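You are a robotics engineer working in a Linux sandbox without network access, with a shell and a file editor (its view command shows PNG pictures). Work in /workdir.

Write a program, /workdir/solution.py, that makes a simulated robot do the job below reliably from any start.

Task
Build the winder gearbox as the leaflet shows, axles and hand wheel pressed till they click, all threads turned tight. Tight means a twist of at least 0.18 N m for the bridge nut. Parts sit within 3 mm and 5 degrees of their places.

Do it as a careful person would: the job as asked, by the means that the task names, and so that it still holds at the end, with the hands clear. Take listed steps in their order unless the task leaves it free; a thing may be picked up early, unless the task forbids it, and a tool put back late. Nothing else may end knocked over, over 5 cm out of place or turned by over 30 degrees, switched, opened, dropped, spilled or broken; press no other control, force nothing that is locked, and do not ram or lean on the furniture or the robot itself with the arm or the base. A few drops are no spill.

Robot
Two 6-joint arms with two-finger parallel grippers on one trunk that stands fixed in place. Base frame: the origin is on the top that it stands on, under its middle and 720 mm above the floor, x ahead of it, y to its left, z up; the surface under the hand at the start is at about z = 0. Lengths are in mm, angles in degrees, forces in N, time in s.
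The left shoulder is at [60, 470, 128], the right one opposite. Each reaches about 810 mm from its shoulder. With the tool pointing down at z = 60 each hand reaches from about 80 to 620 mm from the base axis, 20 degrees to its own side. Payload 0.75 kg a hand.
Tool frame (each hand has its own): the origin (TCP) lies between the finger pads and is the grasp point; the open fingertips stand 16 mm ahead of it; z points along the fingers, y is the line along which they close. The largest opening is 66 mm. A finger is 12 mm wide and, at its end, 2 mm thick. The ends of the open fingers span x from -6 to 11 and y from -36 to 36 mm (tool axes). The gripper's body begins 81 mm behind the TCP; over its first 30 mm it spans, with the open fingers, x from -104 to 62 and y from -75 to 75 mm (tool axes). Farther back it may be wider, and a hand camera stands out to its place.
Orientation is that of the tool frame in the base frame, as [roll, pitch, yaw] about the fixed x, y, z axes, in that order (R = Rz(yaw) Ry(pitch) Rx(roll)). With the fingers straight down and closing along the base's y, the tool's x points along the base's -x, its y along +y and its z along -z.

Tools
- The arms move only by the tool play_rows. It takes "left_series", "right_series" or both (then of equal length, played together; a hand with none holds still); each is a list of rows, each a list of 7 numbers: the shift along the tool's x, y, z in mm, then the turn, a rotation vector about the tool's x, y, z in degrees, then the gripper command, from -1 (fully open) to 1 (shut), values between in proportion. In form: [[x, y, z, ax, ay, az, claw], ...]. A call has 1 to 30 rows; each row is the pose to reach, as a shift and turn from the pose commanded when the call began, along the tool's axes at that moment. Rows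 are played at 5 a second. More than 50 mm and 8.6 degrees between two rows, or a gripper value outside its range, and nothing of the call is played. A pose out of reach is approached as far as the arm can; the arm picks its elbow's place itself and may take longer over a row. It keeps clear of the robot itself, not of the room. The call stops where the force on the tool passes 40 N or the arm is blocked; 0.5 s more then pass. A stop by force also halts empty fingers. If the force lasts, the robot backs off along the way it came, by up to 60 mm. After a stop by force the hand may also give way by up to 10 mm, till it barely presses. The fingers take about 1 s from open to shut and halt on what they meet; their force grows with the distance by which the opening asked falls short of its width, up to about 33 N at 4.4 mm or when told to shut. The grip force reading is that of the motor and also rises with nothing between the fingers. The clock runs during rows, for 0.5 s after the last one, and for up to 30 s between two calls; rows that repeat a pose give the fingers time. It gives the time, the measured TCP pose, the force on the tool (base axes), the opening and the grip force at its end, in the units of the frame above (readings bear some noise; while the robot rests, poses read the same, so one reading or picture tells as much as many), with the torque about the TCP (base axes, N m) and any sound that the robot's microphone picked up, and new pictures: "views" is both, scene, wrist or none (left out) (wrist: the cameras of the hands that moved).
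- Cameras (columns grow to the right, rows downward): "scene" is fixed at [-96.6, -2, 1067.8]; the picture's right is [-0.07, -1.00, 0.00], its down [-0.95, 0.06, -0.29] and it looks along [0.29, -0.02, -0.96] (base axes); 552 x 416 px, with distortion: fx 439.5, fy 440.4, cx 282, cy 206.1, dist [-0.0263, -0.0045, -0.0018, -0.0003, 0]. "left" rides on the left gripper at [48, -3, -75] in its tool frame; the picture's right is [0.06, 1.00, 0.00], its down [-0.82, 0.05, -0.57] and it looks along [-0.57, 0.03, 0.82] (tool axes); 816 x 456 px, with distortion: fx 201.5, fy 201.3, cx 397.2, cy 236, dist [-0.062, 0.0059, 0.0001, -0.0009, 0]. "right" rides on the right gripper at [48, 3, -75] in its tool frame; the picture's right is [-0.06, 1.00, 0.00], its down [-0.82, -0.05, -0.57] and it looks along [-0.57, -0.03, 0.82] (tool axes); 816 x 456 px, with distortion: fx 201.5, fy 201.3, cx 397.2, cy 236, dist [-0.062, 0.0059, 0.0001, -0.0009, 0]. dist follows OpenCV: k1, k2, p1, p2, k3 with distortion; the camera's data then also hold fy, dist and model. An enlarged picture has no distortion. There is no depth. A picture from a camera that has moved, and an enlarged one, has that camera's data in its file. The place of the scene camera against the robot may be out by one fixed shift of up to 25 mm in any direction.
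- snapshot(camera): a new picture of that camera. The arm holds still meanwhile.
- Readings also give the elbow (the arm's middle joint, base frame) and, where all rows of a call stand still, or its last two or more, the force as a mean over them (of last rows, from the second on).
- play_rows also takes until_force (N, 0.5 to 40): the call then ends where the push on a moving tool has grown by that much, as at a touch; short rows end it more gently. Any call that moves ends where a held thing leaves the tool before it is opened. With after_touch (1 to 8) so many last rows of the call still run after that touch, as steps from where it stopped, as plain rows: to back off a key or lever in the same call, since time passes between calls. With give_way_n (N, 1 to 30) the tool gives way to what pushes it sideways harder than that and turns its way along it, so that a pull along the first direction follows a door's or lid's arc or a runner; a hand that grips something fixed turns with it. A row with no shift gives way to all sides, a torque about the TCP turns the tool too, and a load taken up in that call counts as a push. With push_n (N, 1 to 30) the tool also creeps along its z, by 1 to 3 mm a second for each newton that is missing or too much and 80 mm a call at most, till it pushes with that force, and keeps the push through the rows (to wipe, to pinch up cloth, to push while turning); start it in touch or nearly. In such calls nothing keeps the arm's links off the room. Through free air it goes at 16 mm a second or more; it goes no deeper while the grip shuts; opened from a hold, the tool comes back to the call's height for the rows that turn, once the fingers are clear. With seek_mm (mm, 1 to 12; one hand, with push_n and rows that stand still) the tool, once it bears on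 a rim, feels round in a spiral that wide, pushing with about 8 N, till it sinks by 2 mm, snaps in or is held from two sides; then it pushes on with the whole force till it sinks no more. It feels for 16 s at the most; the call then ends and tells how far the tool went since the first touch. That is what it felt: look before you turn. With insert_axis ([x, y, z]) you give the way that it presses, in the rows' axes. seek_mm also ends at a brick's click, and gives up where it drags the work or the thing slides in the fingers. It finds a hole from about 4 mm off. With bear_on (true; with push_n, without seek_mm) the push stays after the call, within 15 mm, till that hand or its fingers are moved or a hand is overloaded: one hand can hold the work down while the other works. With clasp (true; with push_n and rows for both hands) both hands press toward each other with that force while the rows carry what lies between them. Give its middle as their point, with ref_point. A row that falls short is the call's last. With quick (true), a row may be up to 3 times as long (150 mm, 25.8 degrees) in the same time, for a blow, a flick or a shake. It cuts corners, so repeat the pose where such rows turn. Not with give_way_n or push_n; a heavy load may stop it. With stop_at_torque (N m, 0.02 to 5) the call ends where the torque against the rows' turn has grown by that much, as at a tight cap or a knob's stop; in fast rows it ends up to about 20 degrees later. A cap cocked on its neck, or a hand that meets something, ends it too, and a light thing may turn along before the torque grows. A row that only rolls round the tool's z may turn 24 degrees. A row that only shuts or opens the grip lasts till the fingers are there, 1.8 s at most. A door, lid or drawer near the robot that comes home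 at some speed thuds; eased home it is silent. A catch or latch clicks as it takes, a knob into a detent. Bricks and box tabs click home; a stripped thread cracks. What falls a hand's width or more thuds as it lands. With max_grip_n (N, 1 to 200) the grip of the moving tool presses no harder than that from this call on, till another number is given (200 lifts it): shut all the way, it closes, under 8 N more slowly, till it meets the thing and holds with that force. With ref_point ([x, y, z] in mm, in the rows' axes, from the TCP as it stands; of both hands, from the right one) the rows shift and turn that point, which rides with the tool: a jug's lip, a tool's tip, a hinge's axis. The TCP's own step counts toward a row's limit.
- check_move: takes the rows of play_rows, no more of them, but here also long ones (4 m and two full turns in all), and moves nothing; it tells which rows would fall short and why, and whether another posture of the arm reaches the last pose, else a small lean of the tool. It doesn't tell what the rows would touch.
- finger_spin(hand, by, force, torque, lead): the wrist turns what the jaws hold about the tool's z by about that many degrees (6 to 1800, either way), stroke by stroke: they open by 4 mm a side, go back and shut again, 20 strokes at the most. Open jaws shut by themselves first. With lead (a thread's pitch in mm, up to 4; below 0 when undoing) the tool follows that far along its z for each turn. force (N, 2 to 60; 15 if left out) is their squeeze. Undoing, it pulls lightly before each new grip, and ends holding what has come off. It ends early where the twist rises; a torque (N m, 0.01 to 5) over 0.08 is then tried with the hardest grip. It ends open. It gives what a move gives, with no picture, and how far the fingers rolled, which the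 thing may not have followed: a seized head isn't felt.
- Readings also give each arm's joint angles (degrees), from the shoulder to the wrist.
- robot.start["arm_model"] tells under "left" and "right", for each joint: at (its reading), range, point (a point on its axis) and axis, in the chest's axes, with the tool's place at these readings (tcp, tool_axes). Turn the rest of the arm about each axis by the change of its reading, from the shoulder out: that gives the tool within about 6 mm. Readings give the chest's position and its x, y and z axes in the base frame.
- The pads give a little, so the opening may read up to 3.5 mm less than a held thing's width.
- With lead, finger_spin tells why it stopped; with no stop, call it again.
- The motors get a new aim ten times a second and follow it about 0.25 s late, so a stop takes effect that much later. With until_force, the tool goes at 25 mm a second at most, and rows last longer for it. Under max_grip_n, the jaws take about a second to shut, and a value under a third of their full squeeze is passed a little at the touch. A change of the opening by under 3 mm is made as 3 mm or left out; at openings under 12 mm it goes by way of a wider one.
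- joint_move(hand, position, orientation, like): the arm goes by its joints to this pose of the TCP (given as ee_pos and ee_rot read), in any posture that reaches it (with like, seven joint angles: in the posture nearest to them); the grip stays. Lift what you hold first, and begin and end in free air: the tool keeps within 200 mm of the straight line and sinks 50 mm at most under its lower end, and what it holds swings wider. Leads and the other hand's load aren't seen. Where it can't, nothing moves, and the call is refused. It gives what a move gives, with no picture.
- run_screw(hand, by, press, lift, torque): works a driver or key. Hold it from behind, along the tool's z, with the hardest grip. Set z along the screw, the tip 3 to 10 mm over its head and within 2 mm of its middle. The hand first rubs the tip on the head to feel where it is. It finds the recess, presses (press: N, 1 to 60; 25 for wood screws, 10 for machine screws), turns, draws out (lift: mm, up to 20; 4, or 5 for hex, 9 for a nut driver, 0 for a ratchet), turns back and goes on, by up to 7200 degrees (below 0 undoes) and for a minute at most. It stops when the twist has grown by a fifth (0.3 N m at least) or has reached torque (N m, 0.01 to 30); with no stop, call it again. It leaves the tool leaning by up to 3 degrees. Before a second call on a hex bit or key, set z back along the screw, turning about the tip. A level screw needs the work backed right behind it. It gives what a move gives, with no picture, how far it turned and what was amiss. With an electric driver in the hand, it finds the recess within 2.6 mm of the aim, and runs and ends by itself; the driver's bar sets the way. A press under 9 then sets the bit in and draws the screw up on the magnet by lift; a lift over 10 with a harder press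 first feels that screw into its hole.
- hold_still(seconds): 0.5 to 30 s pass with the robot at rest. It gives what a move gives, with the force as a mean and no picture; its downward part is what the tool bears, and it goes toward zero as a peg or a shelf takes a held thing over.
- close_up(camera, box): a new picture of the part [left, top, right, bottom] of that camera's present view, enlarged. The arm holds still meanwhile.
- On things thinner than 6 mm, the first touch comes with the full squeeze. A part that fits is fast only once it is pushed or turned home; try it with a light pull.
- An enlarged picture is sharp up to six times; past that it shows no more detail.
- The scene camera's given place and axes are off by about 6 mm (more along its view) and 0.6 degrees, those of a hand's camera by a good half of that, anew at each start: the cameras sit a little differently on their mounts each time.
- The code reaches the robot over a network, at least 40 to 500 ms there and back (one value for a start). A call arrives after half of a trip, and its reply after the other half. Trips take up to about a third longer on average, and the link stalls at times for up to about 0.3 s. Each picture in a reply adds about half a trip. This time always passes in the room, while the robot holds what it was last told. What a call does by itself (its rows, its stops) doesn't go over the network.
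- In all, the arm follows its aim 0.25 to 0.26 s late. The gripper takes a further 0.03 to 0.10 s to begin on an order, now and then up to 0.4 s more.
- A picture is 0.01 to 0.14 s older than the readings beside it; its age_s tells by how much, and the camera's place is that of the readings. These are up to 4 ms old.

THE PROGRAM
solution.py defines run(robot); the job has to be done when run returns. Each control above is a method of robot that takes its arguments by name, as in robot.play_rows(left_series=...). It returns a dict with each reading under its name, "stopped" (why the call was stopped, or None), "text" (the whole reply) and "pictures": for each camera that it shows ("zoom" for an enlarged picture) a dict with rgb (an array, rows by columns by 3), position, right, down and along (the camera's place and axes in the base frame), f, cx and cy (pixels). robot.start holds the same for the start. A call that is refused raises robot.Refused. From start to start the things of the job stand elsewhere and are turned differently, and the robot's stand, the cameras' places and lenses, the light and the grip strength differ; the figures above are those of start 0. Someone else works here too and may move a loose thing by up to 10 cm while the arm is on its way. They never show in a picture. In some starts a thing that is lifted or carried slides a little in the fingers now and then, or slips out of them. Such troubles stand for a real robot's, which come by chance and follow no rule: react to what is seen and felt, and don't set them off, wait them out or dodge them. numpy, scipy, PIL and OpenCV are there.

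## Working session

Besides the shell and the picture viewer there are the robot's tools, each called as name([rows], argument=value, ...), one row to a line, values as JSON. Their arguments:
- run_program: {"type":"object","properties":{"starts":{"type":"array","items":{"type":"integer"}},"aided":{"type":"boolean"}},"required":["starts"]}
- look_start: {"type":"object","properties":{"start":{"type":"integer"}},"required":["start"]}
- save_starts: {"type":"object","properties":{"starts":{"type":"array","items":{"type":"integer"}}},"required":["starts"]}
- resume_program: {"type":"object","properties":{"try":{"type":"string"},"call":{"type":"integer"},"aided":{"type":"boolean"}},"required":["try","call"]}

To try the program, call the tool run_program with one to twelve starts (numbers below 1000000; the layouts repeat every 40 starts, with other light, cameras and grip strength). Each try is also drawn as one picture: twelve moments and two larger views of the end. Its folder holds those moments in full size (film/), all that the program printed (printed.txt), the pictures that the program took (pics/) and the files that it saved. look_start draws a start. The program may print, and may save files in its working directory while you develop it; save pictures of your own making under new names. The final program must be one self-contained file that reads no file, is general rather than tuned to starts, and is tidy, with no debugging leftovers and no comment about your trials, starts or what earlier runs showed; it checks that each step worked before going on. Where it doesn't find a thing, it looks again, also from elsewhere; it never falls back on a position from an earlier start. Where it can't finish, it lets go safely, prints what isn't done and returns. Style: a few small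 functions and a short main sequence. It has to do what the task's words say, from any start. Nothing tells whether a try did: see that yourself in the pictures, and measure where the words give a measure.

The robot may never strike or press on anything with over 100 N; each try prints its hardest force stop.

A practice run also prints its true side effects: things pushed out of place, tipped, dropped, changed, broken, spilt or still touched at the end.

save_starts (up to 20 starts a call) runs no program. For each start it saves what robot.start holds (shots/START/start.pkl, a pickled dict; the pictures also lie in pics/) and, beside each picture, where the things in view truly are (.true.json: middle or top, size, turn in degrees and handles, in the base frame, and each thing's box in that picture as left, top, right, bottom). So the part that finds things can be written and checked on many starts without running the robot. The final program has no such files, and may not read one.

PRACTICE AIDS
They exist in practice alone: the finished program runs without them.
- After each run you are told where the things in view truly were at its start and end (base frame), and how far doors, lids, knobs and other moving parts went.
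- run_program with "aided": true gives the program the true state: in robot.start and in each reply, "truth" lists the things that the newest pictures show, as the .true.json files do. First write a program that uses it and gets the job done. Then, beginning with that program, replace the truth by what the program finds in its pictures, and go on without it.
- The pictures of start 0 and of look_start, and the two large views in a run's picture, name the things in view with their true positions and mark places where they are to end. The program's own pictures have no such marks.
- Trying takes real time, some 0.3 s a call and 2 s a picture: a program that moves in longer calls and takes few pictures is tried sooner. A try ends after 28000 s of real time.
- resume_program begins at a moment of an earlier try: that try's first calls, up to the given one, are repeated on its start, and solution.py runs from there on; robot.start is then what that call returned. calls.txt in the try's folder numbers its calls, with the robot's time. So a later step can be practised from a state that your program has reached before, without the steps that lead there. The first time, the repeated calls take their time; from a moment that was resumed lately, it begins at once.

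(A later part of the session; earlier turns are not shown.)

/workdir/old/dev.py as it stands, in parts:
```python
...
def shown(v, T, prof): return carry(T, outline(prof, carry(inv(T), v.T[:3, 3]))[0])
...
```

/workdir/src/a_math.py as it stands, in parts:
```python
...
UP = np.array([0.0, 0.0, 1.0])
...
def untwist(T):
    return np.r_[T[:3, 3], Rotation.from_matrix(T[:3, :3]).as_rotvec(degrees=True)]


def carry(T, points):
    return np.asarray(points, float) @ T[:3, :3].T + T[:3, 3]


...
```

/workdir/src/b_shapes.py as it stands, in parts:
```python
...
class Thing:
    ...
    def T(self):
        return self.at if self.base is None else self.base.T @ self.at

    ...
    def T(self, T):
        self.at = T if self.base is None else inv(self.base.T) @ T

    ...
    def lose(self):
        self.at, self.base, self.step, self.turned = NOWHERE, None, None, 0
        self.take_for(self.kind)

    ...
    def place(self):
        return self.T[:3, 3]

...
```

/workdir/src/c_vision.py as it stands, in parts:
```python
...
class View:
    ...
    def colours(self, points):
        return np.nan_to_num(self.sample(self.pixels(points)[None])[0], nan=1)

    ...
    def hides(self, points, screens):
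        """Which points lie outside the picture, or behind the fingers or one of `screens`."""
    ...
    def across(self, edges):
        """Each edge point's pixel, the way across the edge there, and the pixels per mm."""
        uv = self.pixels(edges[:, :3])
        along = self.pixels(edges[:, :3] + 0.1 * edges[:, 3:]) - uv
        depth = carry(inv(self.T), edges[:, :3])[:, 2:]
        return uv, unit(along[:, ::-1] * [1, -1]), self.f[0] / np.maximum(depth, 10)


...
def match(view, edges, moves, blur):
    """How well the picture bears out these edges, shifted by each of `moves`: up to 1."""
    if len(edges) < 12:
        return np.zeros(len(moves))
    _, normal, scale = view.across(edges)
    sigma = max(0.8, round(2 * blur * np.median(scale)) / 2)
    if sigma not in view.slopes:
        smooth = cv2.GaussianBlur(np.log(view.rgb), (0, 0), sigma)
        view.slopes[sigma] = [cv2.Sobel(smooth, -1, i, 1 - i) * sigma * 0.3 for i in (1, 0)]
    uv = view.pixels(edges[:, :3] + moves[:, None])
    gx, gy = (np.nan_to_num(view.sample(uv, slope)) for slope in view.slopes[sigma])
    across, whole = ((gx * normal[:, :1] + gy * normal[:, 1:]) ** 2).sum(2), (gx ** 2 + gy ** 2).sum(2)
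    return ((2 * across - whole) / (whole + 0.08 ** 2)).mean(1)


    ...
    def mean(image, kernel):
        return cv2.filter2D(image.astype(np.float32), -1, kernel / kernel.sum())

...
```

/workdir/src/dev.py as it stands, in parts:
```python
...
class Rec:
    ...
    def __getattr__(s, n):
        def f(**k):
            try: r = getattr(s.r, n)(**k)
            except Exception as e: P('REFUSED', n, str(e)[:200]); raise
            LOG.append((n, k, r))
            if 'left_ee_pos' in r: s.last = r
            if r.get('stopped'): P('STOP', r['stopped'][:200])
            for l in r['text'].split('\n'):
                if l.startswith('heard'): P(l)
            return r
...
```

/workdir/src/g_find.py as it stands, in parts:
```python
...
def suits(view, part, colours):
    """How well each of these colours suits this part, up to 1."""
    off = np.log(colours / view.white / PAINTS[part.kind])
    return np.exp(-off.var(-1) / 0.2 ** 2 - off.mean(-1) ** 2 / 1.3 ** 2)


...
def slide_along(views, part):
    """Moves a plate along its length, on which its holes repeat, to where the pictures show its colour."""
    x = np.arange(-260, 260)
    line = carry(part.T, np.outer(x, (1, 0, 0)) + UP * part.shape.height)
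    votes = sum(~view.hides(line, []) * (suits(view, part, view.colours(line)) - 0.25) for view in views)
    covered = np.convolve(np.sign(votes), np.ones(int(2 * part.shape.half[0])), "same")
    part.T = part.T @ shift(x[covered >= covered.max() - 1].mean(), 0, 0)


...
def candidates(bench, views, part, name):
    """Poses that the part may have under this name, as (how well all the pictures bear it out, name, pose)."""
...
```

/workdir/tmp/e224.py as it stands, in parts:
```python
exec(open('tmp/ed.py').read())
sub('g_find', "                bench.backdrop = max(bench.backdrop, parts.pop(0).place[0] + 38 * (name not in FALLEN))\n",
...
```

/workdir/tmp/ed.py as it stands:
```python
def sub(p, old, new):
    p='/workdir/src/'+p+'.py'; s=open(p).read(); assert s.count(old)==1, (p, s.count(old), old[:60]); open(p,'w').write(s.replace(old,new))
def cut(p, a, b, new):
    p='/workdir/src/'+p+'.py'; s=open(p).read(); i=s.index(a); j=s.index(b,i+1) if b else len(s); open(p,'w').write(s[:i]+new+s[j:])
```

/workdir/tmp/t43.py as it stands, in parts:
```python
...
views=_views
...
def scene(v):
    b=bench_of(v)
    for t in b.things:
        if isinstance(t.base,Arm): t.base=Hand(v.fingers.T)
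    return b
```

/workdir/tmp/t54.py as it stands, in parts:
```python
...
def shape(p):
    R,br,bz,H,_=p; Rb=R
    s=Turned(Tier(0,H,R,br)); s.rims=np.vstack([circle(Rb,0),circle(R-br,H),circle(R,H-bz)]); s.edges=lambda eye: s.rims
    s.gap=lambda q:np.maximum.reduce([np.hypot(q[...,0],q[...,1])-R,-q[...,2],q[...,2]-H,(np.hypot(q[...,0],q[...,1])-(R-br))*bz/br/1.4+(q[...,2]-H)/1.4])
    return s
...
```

```bash
cd /workdir && cat src/f_plan.py; cat tmp/t43.py; cat tmp/t156.py; cat tmp/t153.py; cat tmp/scen3.py; cat tmp/rec.sh
```

```text
# ---------------------------------------------------------------- room for the hand

Grip = namedtuple("Grip", "height width")
GRIPS = {"axle": Grip(27, 6), "short spacer": Grip(4, 13), "medium spacer": Grip(10, 13),
         "long spacer": Grip(18, 13), "pillar": Grip(36, 13), "input gear": Grip(52, 14),
         "double gear": Grip(11.5, 27), "output gear": Grip(13, 30.6), "bridge": Grip(1, 30),
         "nut": Grip(6.5, 26), "hand wheel": Grip(7, 42)}
GRIPS.update({name: Grip(max(2, shape.middle - 3), 2 * shape.body.radius) for name, shape in FALLEN.items()})
WORK_MIDDLE = np.array([250.0, 300.0, 0.0])  # of the left arm
CLEAR = 95.0  # whatever is carried this high passes over everything
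HAND_BOXES = np.array([[(-35, -75, -111), (30, 75, -81)], [(-120, -25, -140), (-60, 25, -88)],
                       [(30, -25, -110), (62, 25, -68)], [(-45, -40, -240), (45, 40, -111)]], float)
HAND_CORNERS = np.array([np.where((i & 1, i & 2, i & 4), *box) for box in HAND_BOXES for i in range(8)])
STANDS = (0, 40, 270, 300), (0, 24, 57, 300)  # heights, and how far the stands at the back lean away there
TRUNK = np.vstack([circle(45, z) for z in (20, 60, 100, 130)] + [circle(22, z, -z / 4) for z in range(80, 400, 20)]
                  + [circle(radius, z) + np.r_[SHOULDER * [1, side, 0], 0, 0, 0] for side in (1, -1)
                     for radius, z in ((110, 10), (110, 50), (110, 88), (85, 88), (55, 130), (55, 180))])[:, :3]


def hand_at(point, yaw, lean=0):
    """The tool's pose with the fingertips at this point."""
    return downward(point, yaw, lean) @ pose(-TIP)


def strain(T, side):
    """How awkward this pose is for an arm; infinite out of reach."""
    span = norm(wrist_of(T, side))
    if span > 592:
        return np.inf
    q = joints_for(T, side)
    if abs(q[5]) > 160 or abs(q[0]) > 150 or not 15 < q[4] < 122:
        return np.inf
    return (q[5] / 110) ** 2 + (max(0, span - 555) / 25) ** 2


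def clearance(T, opening, points, backdrop):
    """How near the hand comes to these points and to the leaning backdrop on its way down to T."""
    p = carry(inv(T), points - UP * np.arange(0, 60, 12)[:, None, None])
    boxes = [np.maximum(low - p, p - high).max(-1).min() for low, high in HAND_BOXES]
    x, _, z = carry(T, HAND_CORNERS).T
    return min(Fingers(opening).gap(p).min(), *boxes, (backdrop + np.interp(z, *STANDS) - x).min())


def crowding(room):
    return max(0, 14 - room) ** 2 / 20 + 30 * (room < 0)


def stance(bench, arm, foot, grip, lean, yaws, part, *obstacles):
    """The cost and yaw of the best way for this arm to take this grip on what stands at `foot`."""
    if norm(foot - SHOULDER * [1, arm.side, 0]) > 570 + 4 * abs(lean):
        return np.inf, 0
    points = np.vstack([TRUNK, *obstacles] + [carry(thing.T, thing.shape.rims[::3, :3]) for thing in bench.others(part)
                                              if norm((thing.place - foot)[:2]) > 5 and not isinstance(thing.shape, Plate)])
    points = np.vstack([points[norm((points - foot)[:, :2], axis=1) < 260], -999 * UP])
    options = [(np.inf, 0)]
    for yaw in yaws:
        low, high = (hand_at((*foot[:2], z + grip.height), yaw, lean) for z in (foot[2], CLEAR))
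        cost = max(strain(low, arm.side), strain(high, arm.side))
        if cost < min(options)[0]:
            room = clearance(low, grip.width + 12, points, bench.backdrop + 20 * (part.name == "bridge"))
            options.append((cost + crowding(room), yaw))
    return min(options)


ALL_ROUND = range(0, 360, 15)
Move = namedtuple("Move", "cost arm lean pick_yaw place_yaw goal")


def best_move(bench, part, start, goal, leans):
    """The handiest way for one arm to bring a part from one pose to another; a nut is turned badly at full stretch."""
    best, ways = Move(np.inf, *[None] * 5), [(ALL_ROUND, ALL_ROUND)]
    if len(part.shape.yaws) > 1:
        ways = [[[heading(T[:3, 0]) + flip] for T in (start, goal)] for flip in (0, 180)]
    for lean, arm, yaws in product(leans, bench.arms, ways):
        cost, chosen = abs(lean) / 6, []
        for T, choice in zip((start, goal), yaws):
            if cost < best.cost:
                extra, yaw = stance(bench, arm, T[:3, 3], GRIPS[part.name], lean, choice, part)
                cost, chosen = cost + extra * (4 if part.name == "nut" and T[2, 3] > BED_TOP else 1), chosen + [yaw]
        if cost < best.cost:
            best = Move(cost, arm, lean, *chosen, goal)
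    return best


LEANS = 0, 8, -8, 16, -16, 24, -24


def free_holes(bench, plate, pitch):
    holes = [plate.T @ shift(i * pitch, 0, AXLE_FOOT) for i in range(-2, 3)]
    return [T for T in holes if all(norm(T[:3, 3] - thing.place) > 5 for thing in bench.things)]


def bare_spots(bench, part, spots, margin):
    """Those of these spots on the table that have room for the part, as poses."""
    spots = np.array([(x, y, 2.0) for x, y in spots])
    room = np.min([thing.gap(spots + UP * thing.place[2]) for thing in bench.others(part) + bench.rests], axis=0)
    return [shift(x, y, 0) for x, y, _ in spots[room > part.shape.half[0] + margin]]


def stops(bench, part):
    """Where a part may be set down on its way: an axle in a free hole, anything else on the bare table."""
    if part.name == "axle":
        return free_holes(bench, bench.bed, PITCH)
    spots = sorted(product(range(95, 320, 20), range(-300, 301, 25)), key=lambda spot: norm(np.abs(spot) + SHOULDER[:2] * (-1, 1)))
    return bare_spots(bench, part, spots, 16)[:40]


def next_move(bench, part, goal, straight):
    """The move to the goal, or to a stop on the way there if two moves are handier than one."""
    last_leans = [0] if part.name == "nut" else LEANS
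    best = best_move(bench, part, part.T, goal, last_leans)
    least = best.cost - {"nut": 1, "hand wheel": 1, "bridge": 99}.get(part.name, 3)
    for stop in stops(bench, part) if least > 0 and not (straight and least < np.inf) else ():
        second = best_move(bench, part, stop, goal, last_leans[:2])
        if second.cost < least and norm((stop - goal)[:3, 3]) > 5:
            first = best_move(bench, part, part.T, stop, LEANS)
            if first.cost + second.cost < least:
                best, least = first, first.cost + second.cost
    if best.cost == np.inf:
        raise Trouble(f"the {part.name} is out of reach")
    return best


def room_to_lean(bench, arm, part, height, lean, places):
    """At which of these places, and at what yaw, this arm best leans so far over: (cost, yaw, place)."""
    plates = [carry(thing.T, thing.shape.rims[:, :3]) for thing in bench.things + bench.rests if isinstance(thing.shape, Plate)]
    grip = Grip(height, GRIPS[part.name].width)
    options = [(*stance(bench, arm, T[:3, 3], grip, lean, range(0, 360, 20), part, *plates), T[:3, 3]) for T in places]
    return min(options, key=first, default=(np.inf, 0, None))


SIDE_LEAN, PINCH_HEIGHT, STANDBY, GEAR_LIFT = 65, 21, 30, 38
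HAND_POINTS = np.vstack([list(product(*np.linspace(*box, 5).T)) for box in HAND_BOXES]
                        + [list(product((-28, 28), (-32, 32), (-50, -65)))])
Team = namedtuple("Team", "cost pincher yaw lift")


def beside(foot, yaw, back=0):
    """The hand's pose from the side, so far short of pinching an axle that stands at `foot`."""
    return hand_at(foot + UP * PINCH_HEIGHT + spin(2, yaw)[:3, 0] * (back - 2), yaw, SIDE_LEAN)


def team_up(bench, axle, wheel):
    """The handiest way for one hand to pinch an axle from the side while the other holds its gear up by the wheel."""
    low = np.vstack([TRUNK] + [carry(thing.T, thing.shape.rims[:, :3]) for thing in bench.things + bench.rests
                               if thing.name in ("rack", "rest", "pillar")])
    best = Team(np.inf, None, None, None)
    for (pincher, lifter), flank, slant in product((bench.arms, bench.arms[::-1]), (1, -1), range(-10, 41, 10)):
        yaw = heading(bench.bed.T[:3, 0]) + flank * (90 + slant)
        poses = [beside(axle.place, yaw, back) for back in (0, STANDBY)]
        cost = max(strain(T, pincher.side) for T in poses) + abs(slant - 15) / 15
        if cost < best.cost:
            elbow, wrist = (frame[:3, 3] for frame in links(joints_for(poses[1], pincher.side), pincher.side)[2:4])
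            room = min(*(clearance(T, 14, low, bench.backdrop + 10) for T in poses),
                       norm(np.linspace(elbow, wrist, 12)[:, None] - TRUNK, axis=2).min() - 35)
            cost += crowding(room)
        for lean in range(-40, 41, 10) if cost < best.cost else ():
            extra, turn = stance(bench, lifter, wheel.place + UP * GEAR_LIFT, GRIPS[wheel.name], lean, ALL_ROUND, wheel,
                                 carry(poses[0], HAND_POINTS))
            if cost + extra + abs(lean) / 20 < best.cost:
                best = Team(cost + extra + abs(lean) / 20, pincher, yaw, Move(extra, lifter, lean, turn, turn, None))
                best_room = room, slant
    if best.cost == np.inf:
        raise Trouble("the hands do not reach the axle under the input gear")
    P('team', best.cost, best.pincher.name, wrap(best.yaw), best_room, best.lift[2:4])
    return best
exec(open('/workdir/tmp/off.py').read())
_views=views
for f in ('d_arm','e_cal','f_plan','g_find','h_job'): exec(open(f'/workdir/src/{f}.py').read())
exec(open('/workdir/src/dev.py').read().split('_fit, _look')[0])
views=_views
class R: start={}
def bench_of(v): return restore(Bench(R),v.state)

class Hand:
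    def __init__(s,T): s.T=T
def scene(v):
    b=bench_of(v)
    for t in b.things:
        if isinstance(t.base,Arm): t.base=Hand(v.fingers.T)
    return b
exec(open('/workdir/tmp/t43.py').read())
def P(*a): print(*a)
V=[v for v in views('095_start18') if v.who=='tour' and 120<v.n<=142]
b=scene(V[-1]); part=b.rack; T0=part.T.copy(); print(T0[:3,3])
x=np.arange(-130,130,10)
line=carry(T0,np.outer(x,(1,0,0))+UP*24)
for v in V: print(v.n,''.join('  . ' if h else '%4d'%(100*s) for h,s in zip(v.hides(line,[]),suits(v,part,v.colours(line)))))
S=sorted((s for view in V for s in sightings(view,part)),key=first,reverse=True)[:6]
for score,T,view in S:
    part.T=T
    print('sighting',round(score,2),T[:3,3],heading(T[:3,0]),view.n)
    part.T = best_guess(b, view, part, grid(24, 2), np.arange(-12, 13, 3), 1.2)[1]
    print('  coarse',part.place,heading(part.T[:3,0]))
    slide_along(V, part)
    print('  slid',part.place)
part.T=T0
ims=[draw(v,v.outline(b.family(part))) for v in V if len(v.outline([part]))>20][:4]
ims+=[ims[0]*0]*(4-len(ims))
cv2.imwrite('tmp/a.png',np.vstack([np.hstack(ims[:2]),np.hstack(ims[2:])]))
exec(open('/workdir/tmp/t43.py').read())
def P(*a): pass
import os
for run in sys.argv[1:]:
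    V=[v for v in views(run) if v.who=='tour'][-10:]
    truth={}
    for v in V:
        for t in v.truth or []: truth[(t['name'],tuple(t['centre']))]=t
    b=scene(V[-1]); print('==',run)
    parts=[t for t in b.things if t.kind in PAINTS and t.base is None and t.kind not in ('rack','bridge')]
    for p in parts: p.lose()
    for kind in PAINTS:
        ps=[p for p in parts if p.kind==kind]
        if not ps: continue
        print(kind, [(t['centre'],t['tilt'],t['yaw']) for t in truth.values() if kind in t['name'] and not (kind=='axle' and t['tilt']<9)])
        for name in [n for n in SHAPES if n.endswith(kind) and n!='axle']:
            if name in ('lying double gear','lying output gear','lying hand wheel'): continue
            t0=time.time(); ps[0].take_for(name)
            C=candidates(b,V,ps[0]); ps[0].lose()
            print('    %-22s %.1fs'%(name,time.time()-t0),' '.join('%.2f(%d %d %d)'%(s,*T[:2,3],heading(T[:3,0])) for s,T in C[:5]),flush=True)
import random
LIMIT = 12
SLIPS = {}
_come_over = Fitting.come_over
def come_over(self):
    name, arm = self.part.name, self.arm
    if name in SLIPS and self.part.name == self.bench.open_steps()[0].name:
        skip, u = SLIPS[name]
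        SLIPS[name] = skip - 1, u
        if skip == 0:
            self.bench.make_way(arm)
            series = arm.series
            def opening(aims):
                rows = series(aims); key = list(rows)[0]; n = len(rows[key]); k = max(1, int(u * n))
                for r in rows[key][k - 1:]: r[6] = 1 - (GRIPS[name].width + 8) / 33
                return rows
            arm.series = opening
            try: _come_over(self)
            finally: arm.__dict__.pop('series')
            arm.opening = GRIPS[name].width + 8
            self.part.T = pose((0, 200, 100)) @ self.part.T
            P('DROPPED', name, u)
            raise Trouble('dropped on purpose')
    _come_over(self)
Fitting.come_over = come_over
@guarded
def run(robot):
    rb, arms, bench = begin(robot)
    rng = random.Random(int(robot.start['left_ee_pos'][0] * 1000 + robot.start['right_ee_pos'][1] * 10))
    SLIPS['axle'] = rng.randrange(5), rng.uniform(0.2, 0.7)
    for name in rng.sample(['nut', 'hand wheel', 'short spacer', 'output gear', 'long spacer', 'pillar', 'input gear'], 2): SLIPS[name] = 0, rng.uniform(0.1, 0.7)
    P('SLIPS', SLIPS)
    main(bench)
for f in /workdir/runs/$1*/out.txt; do echo "== $f"; grep -E "found (lying|upturned)|DROPPED|TROUBLE|RECOVERED|FAILED|stand up [lu]|let go|STOP|REFUSED|Error|rack hole|SLIPS" $f | grep -v "torque grew" | cut -c1-170; done
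```

```bash
cd /workdir && cat tmp/off.py; ls runs | tail -60 | tr '\n' ' '; df -h /workdir | tail -1; free -m
```

```text
import sys,pickle,glob,time
for f in ('a_math','b_shapes','c_vision'): exec(open(f'/workdir/src/{f}.py').read())
sys.path.insert(0,'/workdir/tmp'); from tile import tile
np.set_printoptions(suppress=True, linewidth=200, precision=2)
def ee(r,n): return pose(r[n+'_ee_pos'],Rotation.from_euler('xyz',r[n+'_ee_rot'],degrees=True).as_rotvec(degrees=True))
def setfault(v,fault):
    v.tool=tool_at(v.q+fault[:6],v.side); v.T=v.tool@twist(fault[6:])@MOUNT[v.side]; v.fingers=Thing('fingers',v.tool,shape=Fingers(v.width))
def zooms(run,faults=None):
    L=pickle.load(open(f'/workdir/runs/{run}/log.pkl','rb')); out=[]
    for i,(n,k,r) in enumerate(L):
        if n=='close_up' and k['camera']!='scene':
            nm=k['camera']; side=1 if nm=='left' else -1
            v=View(r['pictures']['zoom'],None,None); v.side=side; v.i=i; v.q=joints_for(ee(last,nm),side); v.width=last[nm+'_gripper_width']; v.truth=r.get('truth')
            setfault(v,faults[side] if faults else np.zeros(12)); out.append(v)
        elif 'left_ee_pos' in r: last=r
    return out
def draw(v,pts,col=(0,0,255),im=None,gamma=.7):
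    if im is None: im=(255*((v.rgb[...,::-1]-8)/255)**gamma).astype(np.uint8).copy()
    for u in v.pixels(pts[:,:3]): cv2.circle(im,(int(u[0]*8),int(u[1]*8)),7,col,-1,cv2.LINE_AA,3)
    return im
TRUTH=pickle.load(open('/workdir/tmp/allt.pkl','rb'))
def views(run):
    V=pickle.load(open(f'/workdir/runs/{run}/views.pkl','rb')); F=sorted(glob.glob(f'/workdir/runs/{run}/pics/*zoom*.png'),key=lambda f:int(f.split('/')[-1].split('_')[0]))[-len(V):]; out=[]
    for d,f in zip(V,F):
        v=View(dict(rgb=cv2.imread(f)[...,::-1],f=d['f'][0],fy=d['f'][1],cx=d['centre'][0],cy=d['centre'][1]),d['T'],Thing('fingers',d['tool'],shape=Fingers(d['width'])))
        v.__dict__.update({k:d[k] for k in ('n','who','side','q','state','truth','tool')}); v.file=f; yield v
086_start16 086_start18 086_start21 086_start22 086_start23 086_start24 086_start25 086_start26 086_start27 086_start28 086_start29 087_start24 088_start12 088_start16 088_start22 088_start27 088_start28 088_start30 088_start31 088_start32 089_start12 090_start40 090_start41 090_start42 090_start43 090_start44 090_start45 090_start46 090_start47 091_start48 091_start49 091_start50 091_start51 091_start52 091_start53 091_start54 091_start55 092_start1 092_start2 092_start3 092_start4 092_start5 092_start6 093_start1 093_start2 093_start3 093_start4 093_start6 093_start7 093_start8 093_start9 094_start1 094_start2 094_start3 095_start16 095_start17 095_start18 095_start19 095_start20 095_start21 /dev/vda        252G  7.0G   75G   9% /
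               total        used        free      shared  buff/cache   available
Mem:            3984         348        3298          13         579        3635
Swap:              0           0           0
```

```bash
cd /workdir && cat > tmp/e225.py <<'EOF'
exec(open('tmp/ed.py').read())
sub('c_vision', '''        return np.zeros(len(moves))
    _, normal, scale = view.across(edges)
''', '''        return np.zeros(len(moves))
    if len(moves) > 400:
        return np.concatenate([match(view, edges, half, blur) for half in np.array_split(moves, 2)])
    _, normal, scale = view.across(edges)
''')
sub('c_vision', '''        view.slopes[sigma] = [cv2.Sobel(smooth, -1, i, 1 - i) * sigma * 0.3 for i in (1, 0)]
''', '''        view.slopes = {sigma: [cv2.Sobel(smooth, -1, i, 1 - i) * sigma * 0.3 for i in (1, 0)]}
''')
sub('dev', "LOG.append((n, k, r))", "LOG.append((n, k, {a: b for a, b in r.items() if a != 'pictures'}))")
EOF
python3 tmp/e225.py && cat > tmp/t157.py <<'EOF'
exec(open('/workdir/tmp/t43.py').read())
def P(*a): pass
for run in sys.argv[1:]:
    V=[]; after=None
    seen_cal=False
    for v in views(run):
        if v.who=='calibrate': seen_cal=True
        if seen_cal and v.who=='tour' and len(V)<10: V.append(v)
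        elif len(V)==10: after=v; break
    if after is None: continue
    b=scene(after)
    for part in (b.rack,[t for t in b.things if t.name=='bridge'][0]):
        if part.place[2]<-100: print(run,part.name,'lost'); continue
        x=np.arange(-260,260); line=carry(part.T,np.outer(x,(1,0,0))+UP*part.shape.height)
        S=np.array([np.where(v.hides(line,[]),np.nan,suits(v,part,v.colours(line))) for v in V])
        on=abs(x)<part.shape.half[0]-8; off=abs(x)>part.shape.half[0]+8
        with np.errstate(all='ignore'):
            import warnings; warnings.simplefilter('ignore')
            m=np.nanmean(S,axis=0)
            print(run,'%-6s'%part.name,'on',np.nanpercentile(m[on],(10,50,90)),'off',np.nanpercentile(m[off],(50,90,100)),'p90 all %.2f'%np.nanpercentile(m,90), 'seen on/off',(~np.isnan(m[on])).mean().round(2),(~np.isnan(m[off])).mean().round(2),flush=True)
EOF
python3 tmp/t157.py $(ls runs | grep -E "^(086|088|090|091|092|093|095)") 2>&1 | tail -120
```

```text
Traceback (most recent call last):
  File "/workdir/tmp/t157.py", line 6, in <module>
    for v in views(run):
             ~~~~~^^^^^
  File "<string>", line 23, in views
FileNotFoundError: [Errno 2] No such file or directory: '/workdir/runs/086_start12/views.pkl'
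```

```bash
cd /workdir && python3 tmp/t157.py $(ls runs/{086,088,090,091,092,093,095}*/views.pkl | cut -d/ -f2) 2>&1 | tail -120
```

```text
088_start12 rack   on [0.78 0.96 0.98] off [0.21 0.31 0.34] p90 all 0.97 seen on/off 1.0 1.0
088_start12 bridge on [0.25 0.62 0.81] off [0. 0. 0.] p90 all 0.74 seen on/off 1.0 1.0
088_start16 rack   on [0.77 0.97 0.98] off [0.2  0.35 0.37] p90 all 0.98 seen on/off 1.0 1.0
088_start16 bridge on [0.3  0.89 0.95] off [0. 0. 0.] p90 all 0.93 seen on/off 1.0 1.0
088_start22 rack   on [0.8  0.97 0.99] off [0.22 0.36 0.37] p90 all 0.98 seen on/off 1.0 1.0
088_start22 bridge on [0.62 0.92 0.95] off [0.   0.04 0.07] p90 all 0.95 seen on/off 1.0 1.0
088_start27 rack   on [0.82 0.97 0.99] off [0.21 0.34 0.37] p90 all 0.98 seen on/off 1.0 1.0
088_start27 bridge on [0.26 0.79 0.84] off [0.   0.   0.05] p90 all 0.83 seen on/off 1.0 1.0
088_start28 rack   on [0.74 0.96 0.97] off [0.22 0.35 0.42] p90 all 0.97 seen on/off 1.0 1.0
088_start28 bridge on [0.26 0.92 0.96] off [0. 0. 0.] p90 all 0.95 seen on/off 1.0 1.0
088_start30 rack   on [0.77 0.97 0.99] off [0.24 0.35 0.37] p90 all 0.98 seen on/off 1.0 1.0
088_start30 bridge on [0.36 0.94 0.97] off [0.   0.   0.19] p90 all 0.97 seen on/off 1.0 1.0
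088_start31 rack   on [0.79 0.98 0.99] off [0.2  0.35 0.36] p90 all 0.98 seen on/off 1.0 1.0
088_start31 bridge on [0.43 0.96 0.98] off [0.   0.   0.12] p90 all 0.97 seen on/off 1.0 1.0
088_start32 rack   on [0.81 0.96 0.98] off [0.21 0.36 0.39] p90 all 0.98 seen on/off 1.0 1.0
088_start32 bridge on [0.35 0.94 0.97] off [0.  0.  0.1] p90 all 0.97 seen on/off 1.0 1.0
090_start40 rack   on [0.86 0.95 0.97] off [0.21 0.33 0.35] p90 all 0.96 seen on/off 1.0 1.0
090_start40 bridge on [0.26 0.72 0.79] off [0.   0.04 0.06] p90 all 0.77 seen on/off 1.0 1.0
090_start41 rack   on [0.8  0.9  0.95] off [0.27 0.41 0.45] p90 all 0.94 seen on/off 1.0 0.96
090_start41 bridge on [0.36 0.96 0.97] off [0. 0. 0.] p90 all 0.97 seen on/off 1.0 1.0
090_start42 rack   on [0.83 0.96 0.98] off [0.22 0.35 0.46] p90 all 0.98 seen on/off 1.0 1.0
090_start42 bridge on [0.42 0.94 0.97] off [0.   0.   0.11] p90 all 0.96 seen on/off 1.0 1.0
090_start43 rack   on [0.8  0.96 0.99] off [0.22 0.36 0.7 ] p90 all 0.98 seen on/off 1.0 1.0
090_start43 bridge on [0.44 0.88 0.96] off [0.   0.   0.02] p90 all 0.94 seen on/off 1.0 1.0
090_start44 rack   on [0.8  0.94 0.97] off [0.19 0.34 0.36] p90 all 0.95 seen on/off 1.0 1.0
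090_start44 bridge on [0.24 0.76 0.82] off [0. 0. 0.] p90 all 0.80 seen on/off 1.0 1.0
090_start45 rack   on [0.85 0.98 0.99] off [0.25 0.38 0.68] p90 all 0.98 seen on/off 1.0 1.0
090_start45 bridge on [0.32 0.91 0.95] off [0.   0.01 0.03] p90 all 0.93 seen on/off 1.0 1.0
090_start46 rack   on [0.71 0.82 0.93] off [0.2  0.22 0.3 ] p90 all 0.89 seen on/off 1.0 1.0
090_start46 bridge on [0.22 0.8  0.85] off [0.   0.05 0.09] p90 all 0.84 seen on/off 1.0 1.0
090_start47 rack   on [0.84 0.93 0.98] off [0.23 0.35 0.36] p90 all 0.97 seen on/off 1.0 1.0
090_start47 bridge on [0.37 0.94 0.97] off [0. 0. 0.] p90 all 0.96 seen on/off 1.0 1.0
091_start48 rack   on [0.77 0.97 0.99] off [0.23 0.34 0.35] p90 all 0.99 seen on/off 1.0 1.0
091_start48 bridge on [0.39 0.92 0.94] off [0. 0. 0.] p90 all 0.94 seen on/off 1.0 1.0
091_start49 rack   on [0.79 0.93 0.95] off [0.21 0.33 0.37] p90 all 0.94 seen on/off 1.0 1.0
091_start49 bridge on [0.3  0.75 0.8 ] off [0. 0. 0.] p90 all 0.79 seen on/off 1.0 1.0
091_start50 rack   on [0.78 0.96 0.98] off [0.21 0.37 0.38] p90 all 0.98 seen on/off 1.0 1.0
091_start50 bridge on [0.44 0.94 0.98] off [0. 0. 0.] p90 all 0.96 seen on/off 1.0 1.0
091_start51 rack   on [0.7  0.96 0.98] off [0.31 0.41 0.44] p90 all 0.97 seen on/off 1.0 1.0
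091_start51 bridge on [0.26 0.8  0.87] off [0.   0.   0.02] p90 all 0.85 seen on/off 1.0 1.0
091_start52 rack   on [0.82 0.96 0.97] off [0.22 0.3  0.34] p90 all 0.97 seen on/off 1.0 1.0
091_start52 bridge on [0.22 0.6  0.74] off [0. 0. 0.] p90 all 0.72 seen on/off 1.0 1.0
091_start53 rack   on [0.76 0.93 0.96] off [0.19 0.28 0.31] p90 all 0.94 seen on/off 1.0 1.0
091_start53 bridge on [0.19 0.59 0.76] off [0. 0. 0.] p90 all 0.74 seen on/off 1.0 1.0
091_start54 rack   on [0.77 0.95 0.97] off [0.21 0.35 0.36] p90 all 0.96 seen on/off 1.0 1.0
091_start54 bridge on [0.28 0.92 0.95] off [0. 0. 0.] p90 all 0.94 seen on/off 1.0 1.0
091_start55 rack   on [0.85 0.94 0.98] off [0.23 0.36 0.36] p90 all 0.96 seen on/off 1.0 1.0
091_start55 bridge on [0.32 0.93 0.98] off [0.  0.  0.1] p90 all 0.97 seen on/off 1.0 1.0
092_start6 rack lost
092_start6 bridge on [0.34 0.8  0.85] off [0.   0.04 0.07] p90 all 0.84 seen on/off 1.0 1.0
093_start1 rack   on [0.9  0.96 0.98] off [0.26 0.41 0.43] p90 all 0.97 seen on/off 1.0 1.0
093_start1 bridge on [0.43 0.96 0.98] off [0. 0. 0.] p90 all 0.97 seen on/off 1.0 1.0
093_start2 rack   on [0.82 0.96 0.99] off [0.19 0.35 0.36] p90 all 0.97 seen on/off 1.0 1.0
093_start2 bridge on [0.4  0.94 0.96] off [0.   0.   0.13] p90 all 0.95 seen on/off 1.0 1.0
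093_start3 rack   on [0.82 0.95 0.98] off [0.23 0.36 0.61] p90 all 0.97 seen on/off 1.0 1.0
093_start3 bridge on [0.26 0.84 0.89] off [0.   0.   0.03] p90 all 0.87 seen on/off 1.0 1.0
093_start4 rack   on [0.78 0.94 0.96] off [0.2  0.33 0.35] p90 all 0.95 seen on/off 1.0 1.0
093_start4 bridge on [0.36 0.72 0.77] off [0. 0. 0.] p90 all 0.76 seen on/off 1.0 1.0
093_start6 rack   on [0.76 0.89 0.95] off [0.21 0.22 0.29] p90 all 0.93 seen on/off 1.0 1.0
093_start6 bridge on [0.28 0.8  0.85] off [0.   0.04 0.06] p90 all 0.84 seen on/off 1.0 1.0
093_start7 rack   on [0.74 0.93 0.97] off [0.22 0.36 0.38] p90 all 0.96 seen on/off 1.0 1.0
093_start7 bridge on [0.36 0.93 0.97] off [0. 0. 0.] p90 all 0.96 seen on/off 1.0 1.0
093_start8 rack   on [0.75 0.95 0.98] off [0.23 0.36 0.36] p90 all 0.97 seen on/off 1.0 1.0
093_start8 bridge on [0.36 0.93 0.97] off [0.   0.   0.03] p90 all 0.96 seen on/off 1.0 1.0
093_start9 rack   on [0.78 0.95 0.97] off [0.22 0.33 0.35] p90 all 0.96 seen on/off 1.0 1.0
093_start9 bridge on [0.31 0.7  0.77] off [0. 0. 0.] p90 all 0.74 seen on/off 1.0 1.0
095_start17 rack   on [0.87 0.95 0.98] off [0.23 0.34 0.35] p90 all 0.96 seen on/off 1.0 1.0
095_start17 bridge on [0.34 0.94 0.96] off [0. 0. 0.] p90 all 0.95 seen on/off 1.0 1.0
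095_start18 rack   on [0.73 0.92 0.98] off [0.3  0.4  0.66] p90 all 0.96 seen on/off 1.0 1.0
095_start18 bridge on [0.26 0.9  0.95] off [0.   0.   0.02] p90 all 0.94 seen on/off 1.0 1.0
095_start19 rack   on [0.87 0.95 0.98] off [0.25 0.37 0.38] p90 all 0.97 seen on/off 1.0 1.0
095_start19 bridge on [0.44 0.81 0.85] off [0.   0.   0.16] p90 all 0.84 seen on/off 1.0 1.0
095_start20 rack   on [0.79 0.96 0.99] off [0.25 0.41 0.56] p90 all 0.98 seen on/off 1.0 1.0
095_start20 bridge on [0.25 0.91 0.94] off [0. 0. 0.] p90 all 0.94 seen on/off 1.0 1.0
095_start21 rack   on [0.84 0.9  0.97] off [0.25 0.36 0.39] p90 all 0.95 seen on/off 1.0 1.0
095_start21 bridge on [0.42 0.96 0.98] off [0. 0. 0.] p90 all 0.98 seen on/off 1.0 1.0
```

```bash
cd /workdir && cat > tmp/e226.py <<'EOF'
exec(open('tmp/ed.py').read())
sub('g_find', '''    votes = sum(~view.hides(line, []) * (suits(view, part, view.colours(line)) - 0.25) for view in views)
    covered = np.convolve(np.sign(votes), np.ones(int(2 * part.shape.half[0])), "same")
''', '''    shown = np.array([~view.hides(line, []) for view in views])
    scores = np.average([suits(view, part, view.colours(line)) for view in views], axis=0, weights=shown + 1e-9)
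    votes = shown.any(0) * np.sign(scores - 0.55 * np.percentile(scores, 90))
    covered = np.convolve(votes, np.ones(int(2 * part.shape.half[0])), "same")
''')
EOF
python3 tmp/e226.py && cat > tmp/t158.py <<'EOF'
exec(open('/workdir/tmp/t43.py').read())
def P(*a): pass
for run in sys.argv[1:]:
    V=[]; after=None
    seen_cal=False
    for v in views(run):
        if v.who=='calibrate': seen_cal=True
        if seen_cal and v.who=='tour' and len(V)<10: V.append(v)
        elif len(V)==10: after=v; break
    if after is None: continue
    b=scene(after); out=run
    old={t.name:t.T.copy() for t in b.things}
    for t in b.things:
        if t.base is None and t is not b.bed: t.lose()
    b.rests=[]
    for part in (b.rack,[t for t in b.things if t.name=='bridge'][0]):
        t0=time.time()
        C=sorted(candidates(b,V,part,part.name),key=first,reverse=True)
        d=untwist(inv(old[part.name])@C[0][2])
        out+=' | %s %s off %s %.0fs'%(part.name,np.array([c[0] for c in C]),d[[0,1,5]].round(1),time.time()-t0)
        part.T=C[0][2]
    print(out,flush=True)
EOF
L=$(ls runs/{088,090,091,092,093,095}*/views.pkl | cut -d/ -f2); A=$(echo "$L" | awk 'NR%2==0'); B=$(echo "$L" | awk 'NR%2==1'); export OMP_NUM_THREADS=1; (python3 tmp/t158.py $A > tmp/o1.txt 2>&1 &  python3 tmp/t158.py $B > tmp/o2.txt 2>&1; wait); sort tmp/o1.txt tmp/o2.txt
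```

```text
Still running in the background as job /tmp/bash_jobs.1000/e320af88b1f3 (pid 6401).
```

```bash
cd /workdir && cat /tmp/bash_jobs.1000/e320af88b1f3/rc 2>/dev/null; sort tmp/o1.txt tmp/o2.txt; ps aux | grep t158 | head -3 | cut -c1-150
```

```text
0
088_start12 | rack [0.52 0.52 0.52 0.51] off [  -0.1    0.2 -179.7] 22s | bridge [0.36 0.36 0.36 0.26] off [-0. -0. -0.] 14s
088_start16 | rack [0.5  0.5  0.04 0.01] off [   1.2    0.6 -179.5] 22s | bridge [0.67 0.62 0.61 0.61] off [0. 0. 0.] 13s
088_start22 | rack [0.52 0.52 0.51 0.01] off [  0.2  -0.  180. ] 21s | bridge [0.56 0.56 0.55 0.55] off [-0.5 -0.   0. ] 14s
088_start27 | rack [0.52 0.52 0.52 0.52] off [0.1 0.  0. ] 21s | bridge [0.61 0.61 0.6  0.6 ] off [-0.  0. -0.] 13s
088_start28 | rack [0.55 0.55 0.54 0.01] off [ 0.1  0.  -0.1] 20s | bridge [0.7  0.69 0.69 0.41] off [0.2 0.4 0. ] 14s
088_start30 | rack [0.49 0.49 0.49 0.48] off [-0.1  0.2 -0. ] 21s | bridge [0.72 0.72 0.72 0.71] off [ 0.3 -0.3  0. ] 14s
088_start31 | rack [0.46 0.46 0.45 0.04] off [-1.1  0.4 -0.2] 20s | bridge [0.73 0.72 0.72 0.71] off [0.5 0.  0. ] 15s
088_start32 | rack [0.42 0.41 0.01 0.  ] off [-1.6 -1.3  0.1] 18s | bridge [0.67 0.67 0.67 0.67] off [1.8 1.6 0. ] 12s
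090_start40 | rack [0.48 0.48 0.48 0.48] off [-0.4 -0.3 -0.3] 21s | bridge [0.57 0.57 0.57 0.56] off [-0.   0.2 -0.1] 13s
090_start41 | rack [0.51 0.45 0.44 0.  ] off [-2.6  2.2  0.1] 20s | bridge [0.67 0.67 0.67 0.67] off [0.1 0.1 0. ] 14s
090_start42 | rack [0.32 0.31 0.31 0.01] off [2.2 2.1 0.3] 20s | bridge [0.64 0.64 0.63 0.63] off [1.9 1.5 0.1] 14s
090_start43 | rack [0.57 0.57 0.57 0.5 ] off [-0.  0.  0.] 21s | bridge [0.65 0.64 0.17 0.16] off [0.3 0.1 0. ] 14s
090_start44 | rack [0.49 0.49 0.49 0.49] off [ 0.1  0.4 -0.3] 20s | bridge [0.61 0.6  0.6  0.6 ] off [0.7 0.2 0. ] 13s
090_start45 | rack [0.46 0.37 0.36 0.01] off [-0.1 -0.2 -0. ] 19s | bridge [0.69 0.69 0.69 0.69] off [ 0.6  0.1 -0. ] 12s
090_start46 | rack [0.61 0.61 0.6  0.6 ] off [0.7 1.1 0.3] 22s | bridge [0.62 0.62 0.61 0.61] off [-0. -0. -0.] 14s
090_start47 | rack [0.56 0.55 0.16 0.01] off [0.5 0.1 0. ] 20s | bridge [0.71 0.71 0.71 0.7 ] off [0. 0. 0.] 13s
091_start48 | rack [0.57 0.57 0.   0.  ] off [0.3 0.  0.4] 21s | bridge [0.64 0.64 0.64 0.63] off [0. 0. 0.] 13s
091_start49 | rack [0.51 0.5  0.5  0.5 ] off [  -0.5   -0.  -180. ] 22s | bridge [0.56 0.56 0.51] off [ 0.1 -0.5 -0. ] 12s
091_start50 | rack [0.44 0.43 0.33 0.01] off [-1.2  1.2  0.1] 19s | bridge [0.7  0.69 0.69 0.69] off [ 1.6  0.  -0. ] 13s
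091_start51 | rack [0.5  0.49 0.1  0.01] off [-0.1 -0.   0. ] 20s | bridge [0.63 0.62] off [-0.  0.  0.] 11s
091_start52 | rack [0.52 0.52 0.51 0.51] off [  -0.3    0.1 -180. ] 18s | bridge [0.34 0.34 0.33 0.33] off [ 0.  0. -0.] 13s
091_start53 | rack [0.48 0.48 0.12 0.02] off [0.3 0.8 0. ] 21s | bridge [0.46 0.46 0.46 0.46] off [-0.  0. -0.] 13s
091_start54 | rack [0.54 0.54 0.52 0.02] off [-0.1  0.1 -0. ] 21s | bridge [0.69 0.69 0.68 0.68] off [ 0.5 -0.   0. ] 13s
091_start55 | rack [0.54 0.23 0.12 0.01] off [-0.3  0.9 -0.7] 21s | bridge [0.73 0.72 0.72 0.72] off [ 0.4  0.2 -0. ] 14s
092_start6 | rack [0.6  0.59 0.59 0.59] off [277.8 198.4  88.7] 22s | bridge [0.55 0.55 0.55 0.54] off [ 0.1 -0.2  0.4] 16s
093_start1 | rack [0.34 0.32 0.3  0.  ] off [0.2 0.3 0. ] 20s | bridge [0.72 0.72 0.72 0.72] off [-0.6 -0.3  0. ] 14s
093_start2 | rack [0.5  0.49 0.37 0.08] off [ 0.3 -0.  -0. ] 20s | bridge [0.71 0.7  0.7  0.7 ] off [0.5 0.3 0.1] 14s
093_start3 | rack [0.54 0.53 0.17 0.01] off [-0.2 -0.1  0. ] 21s | bridge [0.59 0.58 0.13 0.  ] off [-0.5  0.   0. ] 13s
093_start4 | rack [0.48 0.48 0.48 0.47] off [   1.7    0.4 -180. ] 18s | bridge [0.57 0.57 0.57 0.57] off [ 0.6 -0.1  0.3] 16s
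093_start6 | rack [0.61 0.6  0.6  0.6 ] off [-0.1 -0.1  0. ] 22s | bridge [0.61 0.61 0.61 0.6 ] off [-0.3  0.  -0. ] 17s
093_start7 | rack [0.56 0.56 0.29 0.01] off [   0.1    0.2 -179.3] 21s | bridge [0.71 0.71 0.71 0.71] off [0.  0.3 0. ] 12s
093_start8 | rack [0.59 0.58 0.16 0.02] off [ 0.3 -0.7 -0. ] 20s | bridge [0.66 0.66 0.66 0.66] off [0. 0. 0.] 13s
093_start9 | rack [0.51 0.51 0.51 0.5 ] off [0.1 0.3 0.3] 22s | bridge [0.53 0.53 0.5 ] off [ 0.4  0.4 -0. ] 10s
095_start17 | rack [0.53 0.15 0.02 0.01] off [ 0.1 -0.6  0. ] 19s | bridge [0.72 0.71 0.71 0.71] off [-0.3  0.1  0. ] 12s
095_start18 | rack [0.49 0.49 0.49 0.49] off [  1.7   0.6 180. ] 21s | bridge [0.69 0.69 0.69 0.69] off [0.3 1.3 0.4] 15s
095_start19 | rack [0.48 0.48 0.48 0.48] off [-3.4 -4.6  0.1] 18s | bridge [0.58 0.58 0.58 0.58] off [ 0.4 -0.   0. ] 15s
095_start20 | rack [0.55 0.55 0.55 0.55] off [  0.5   0.6 179.7] 21s | bridge [0.66 0.66 0.66 0.65] off [0. 0. 0.] 14s
095_start21 | rack [0.55 0.55 0.55 0.17] off [0.1 0.  0. ] 22s | bridge [0.67 0.67 0.67 0.66] off [-0.  0.  0.] 12s
agent     6443  0.0  0.0   4320  2656 ?        S    14:25   0:00 grep t158
```

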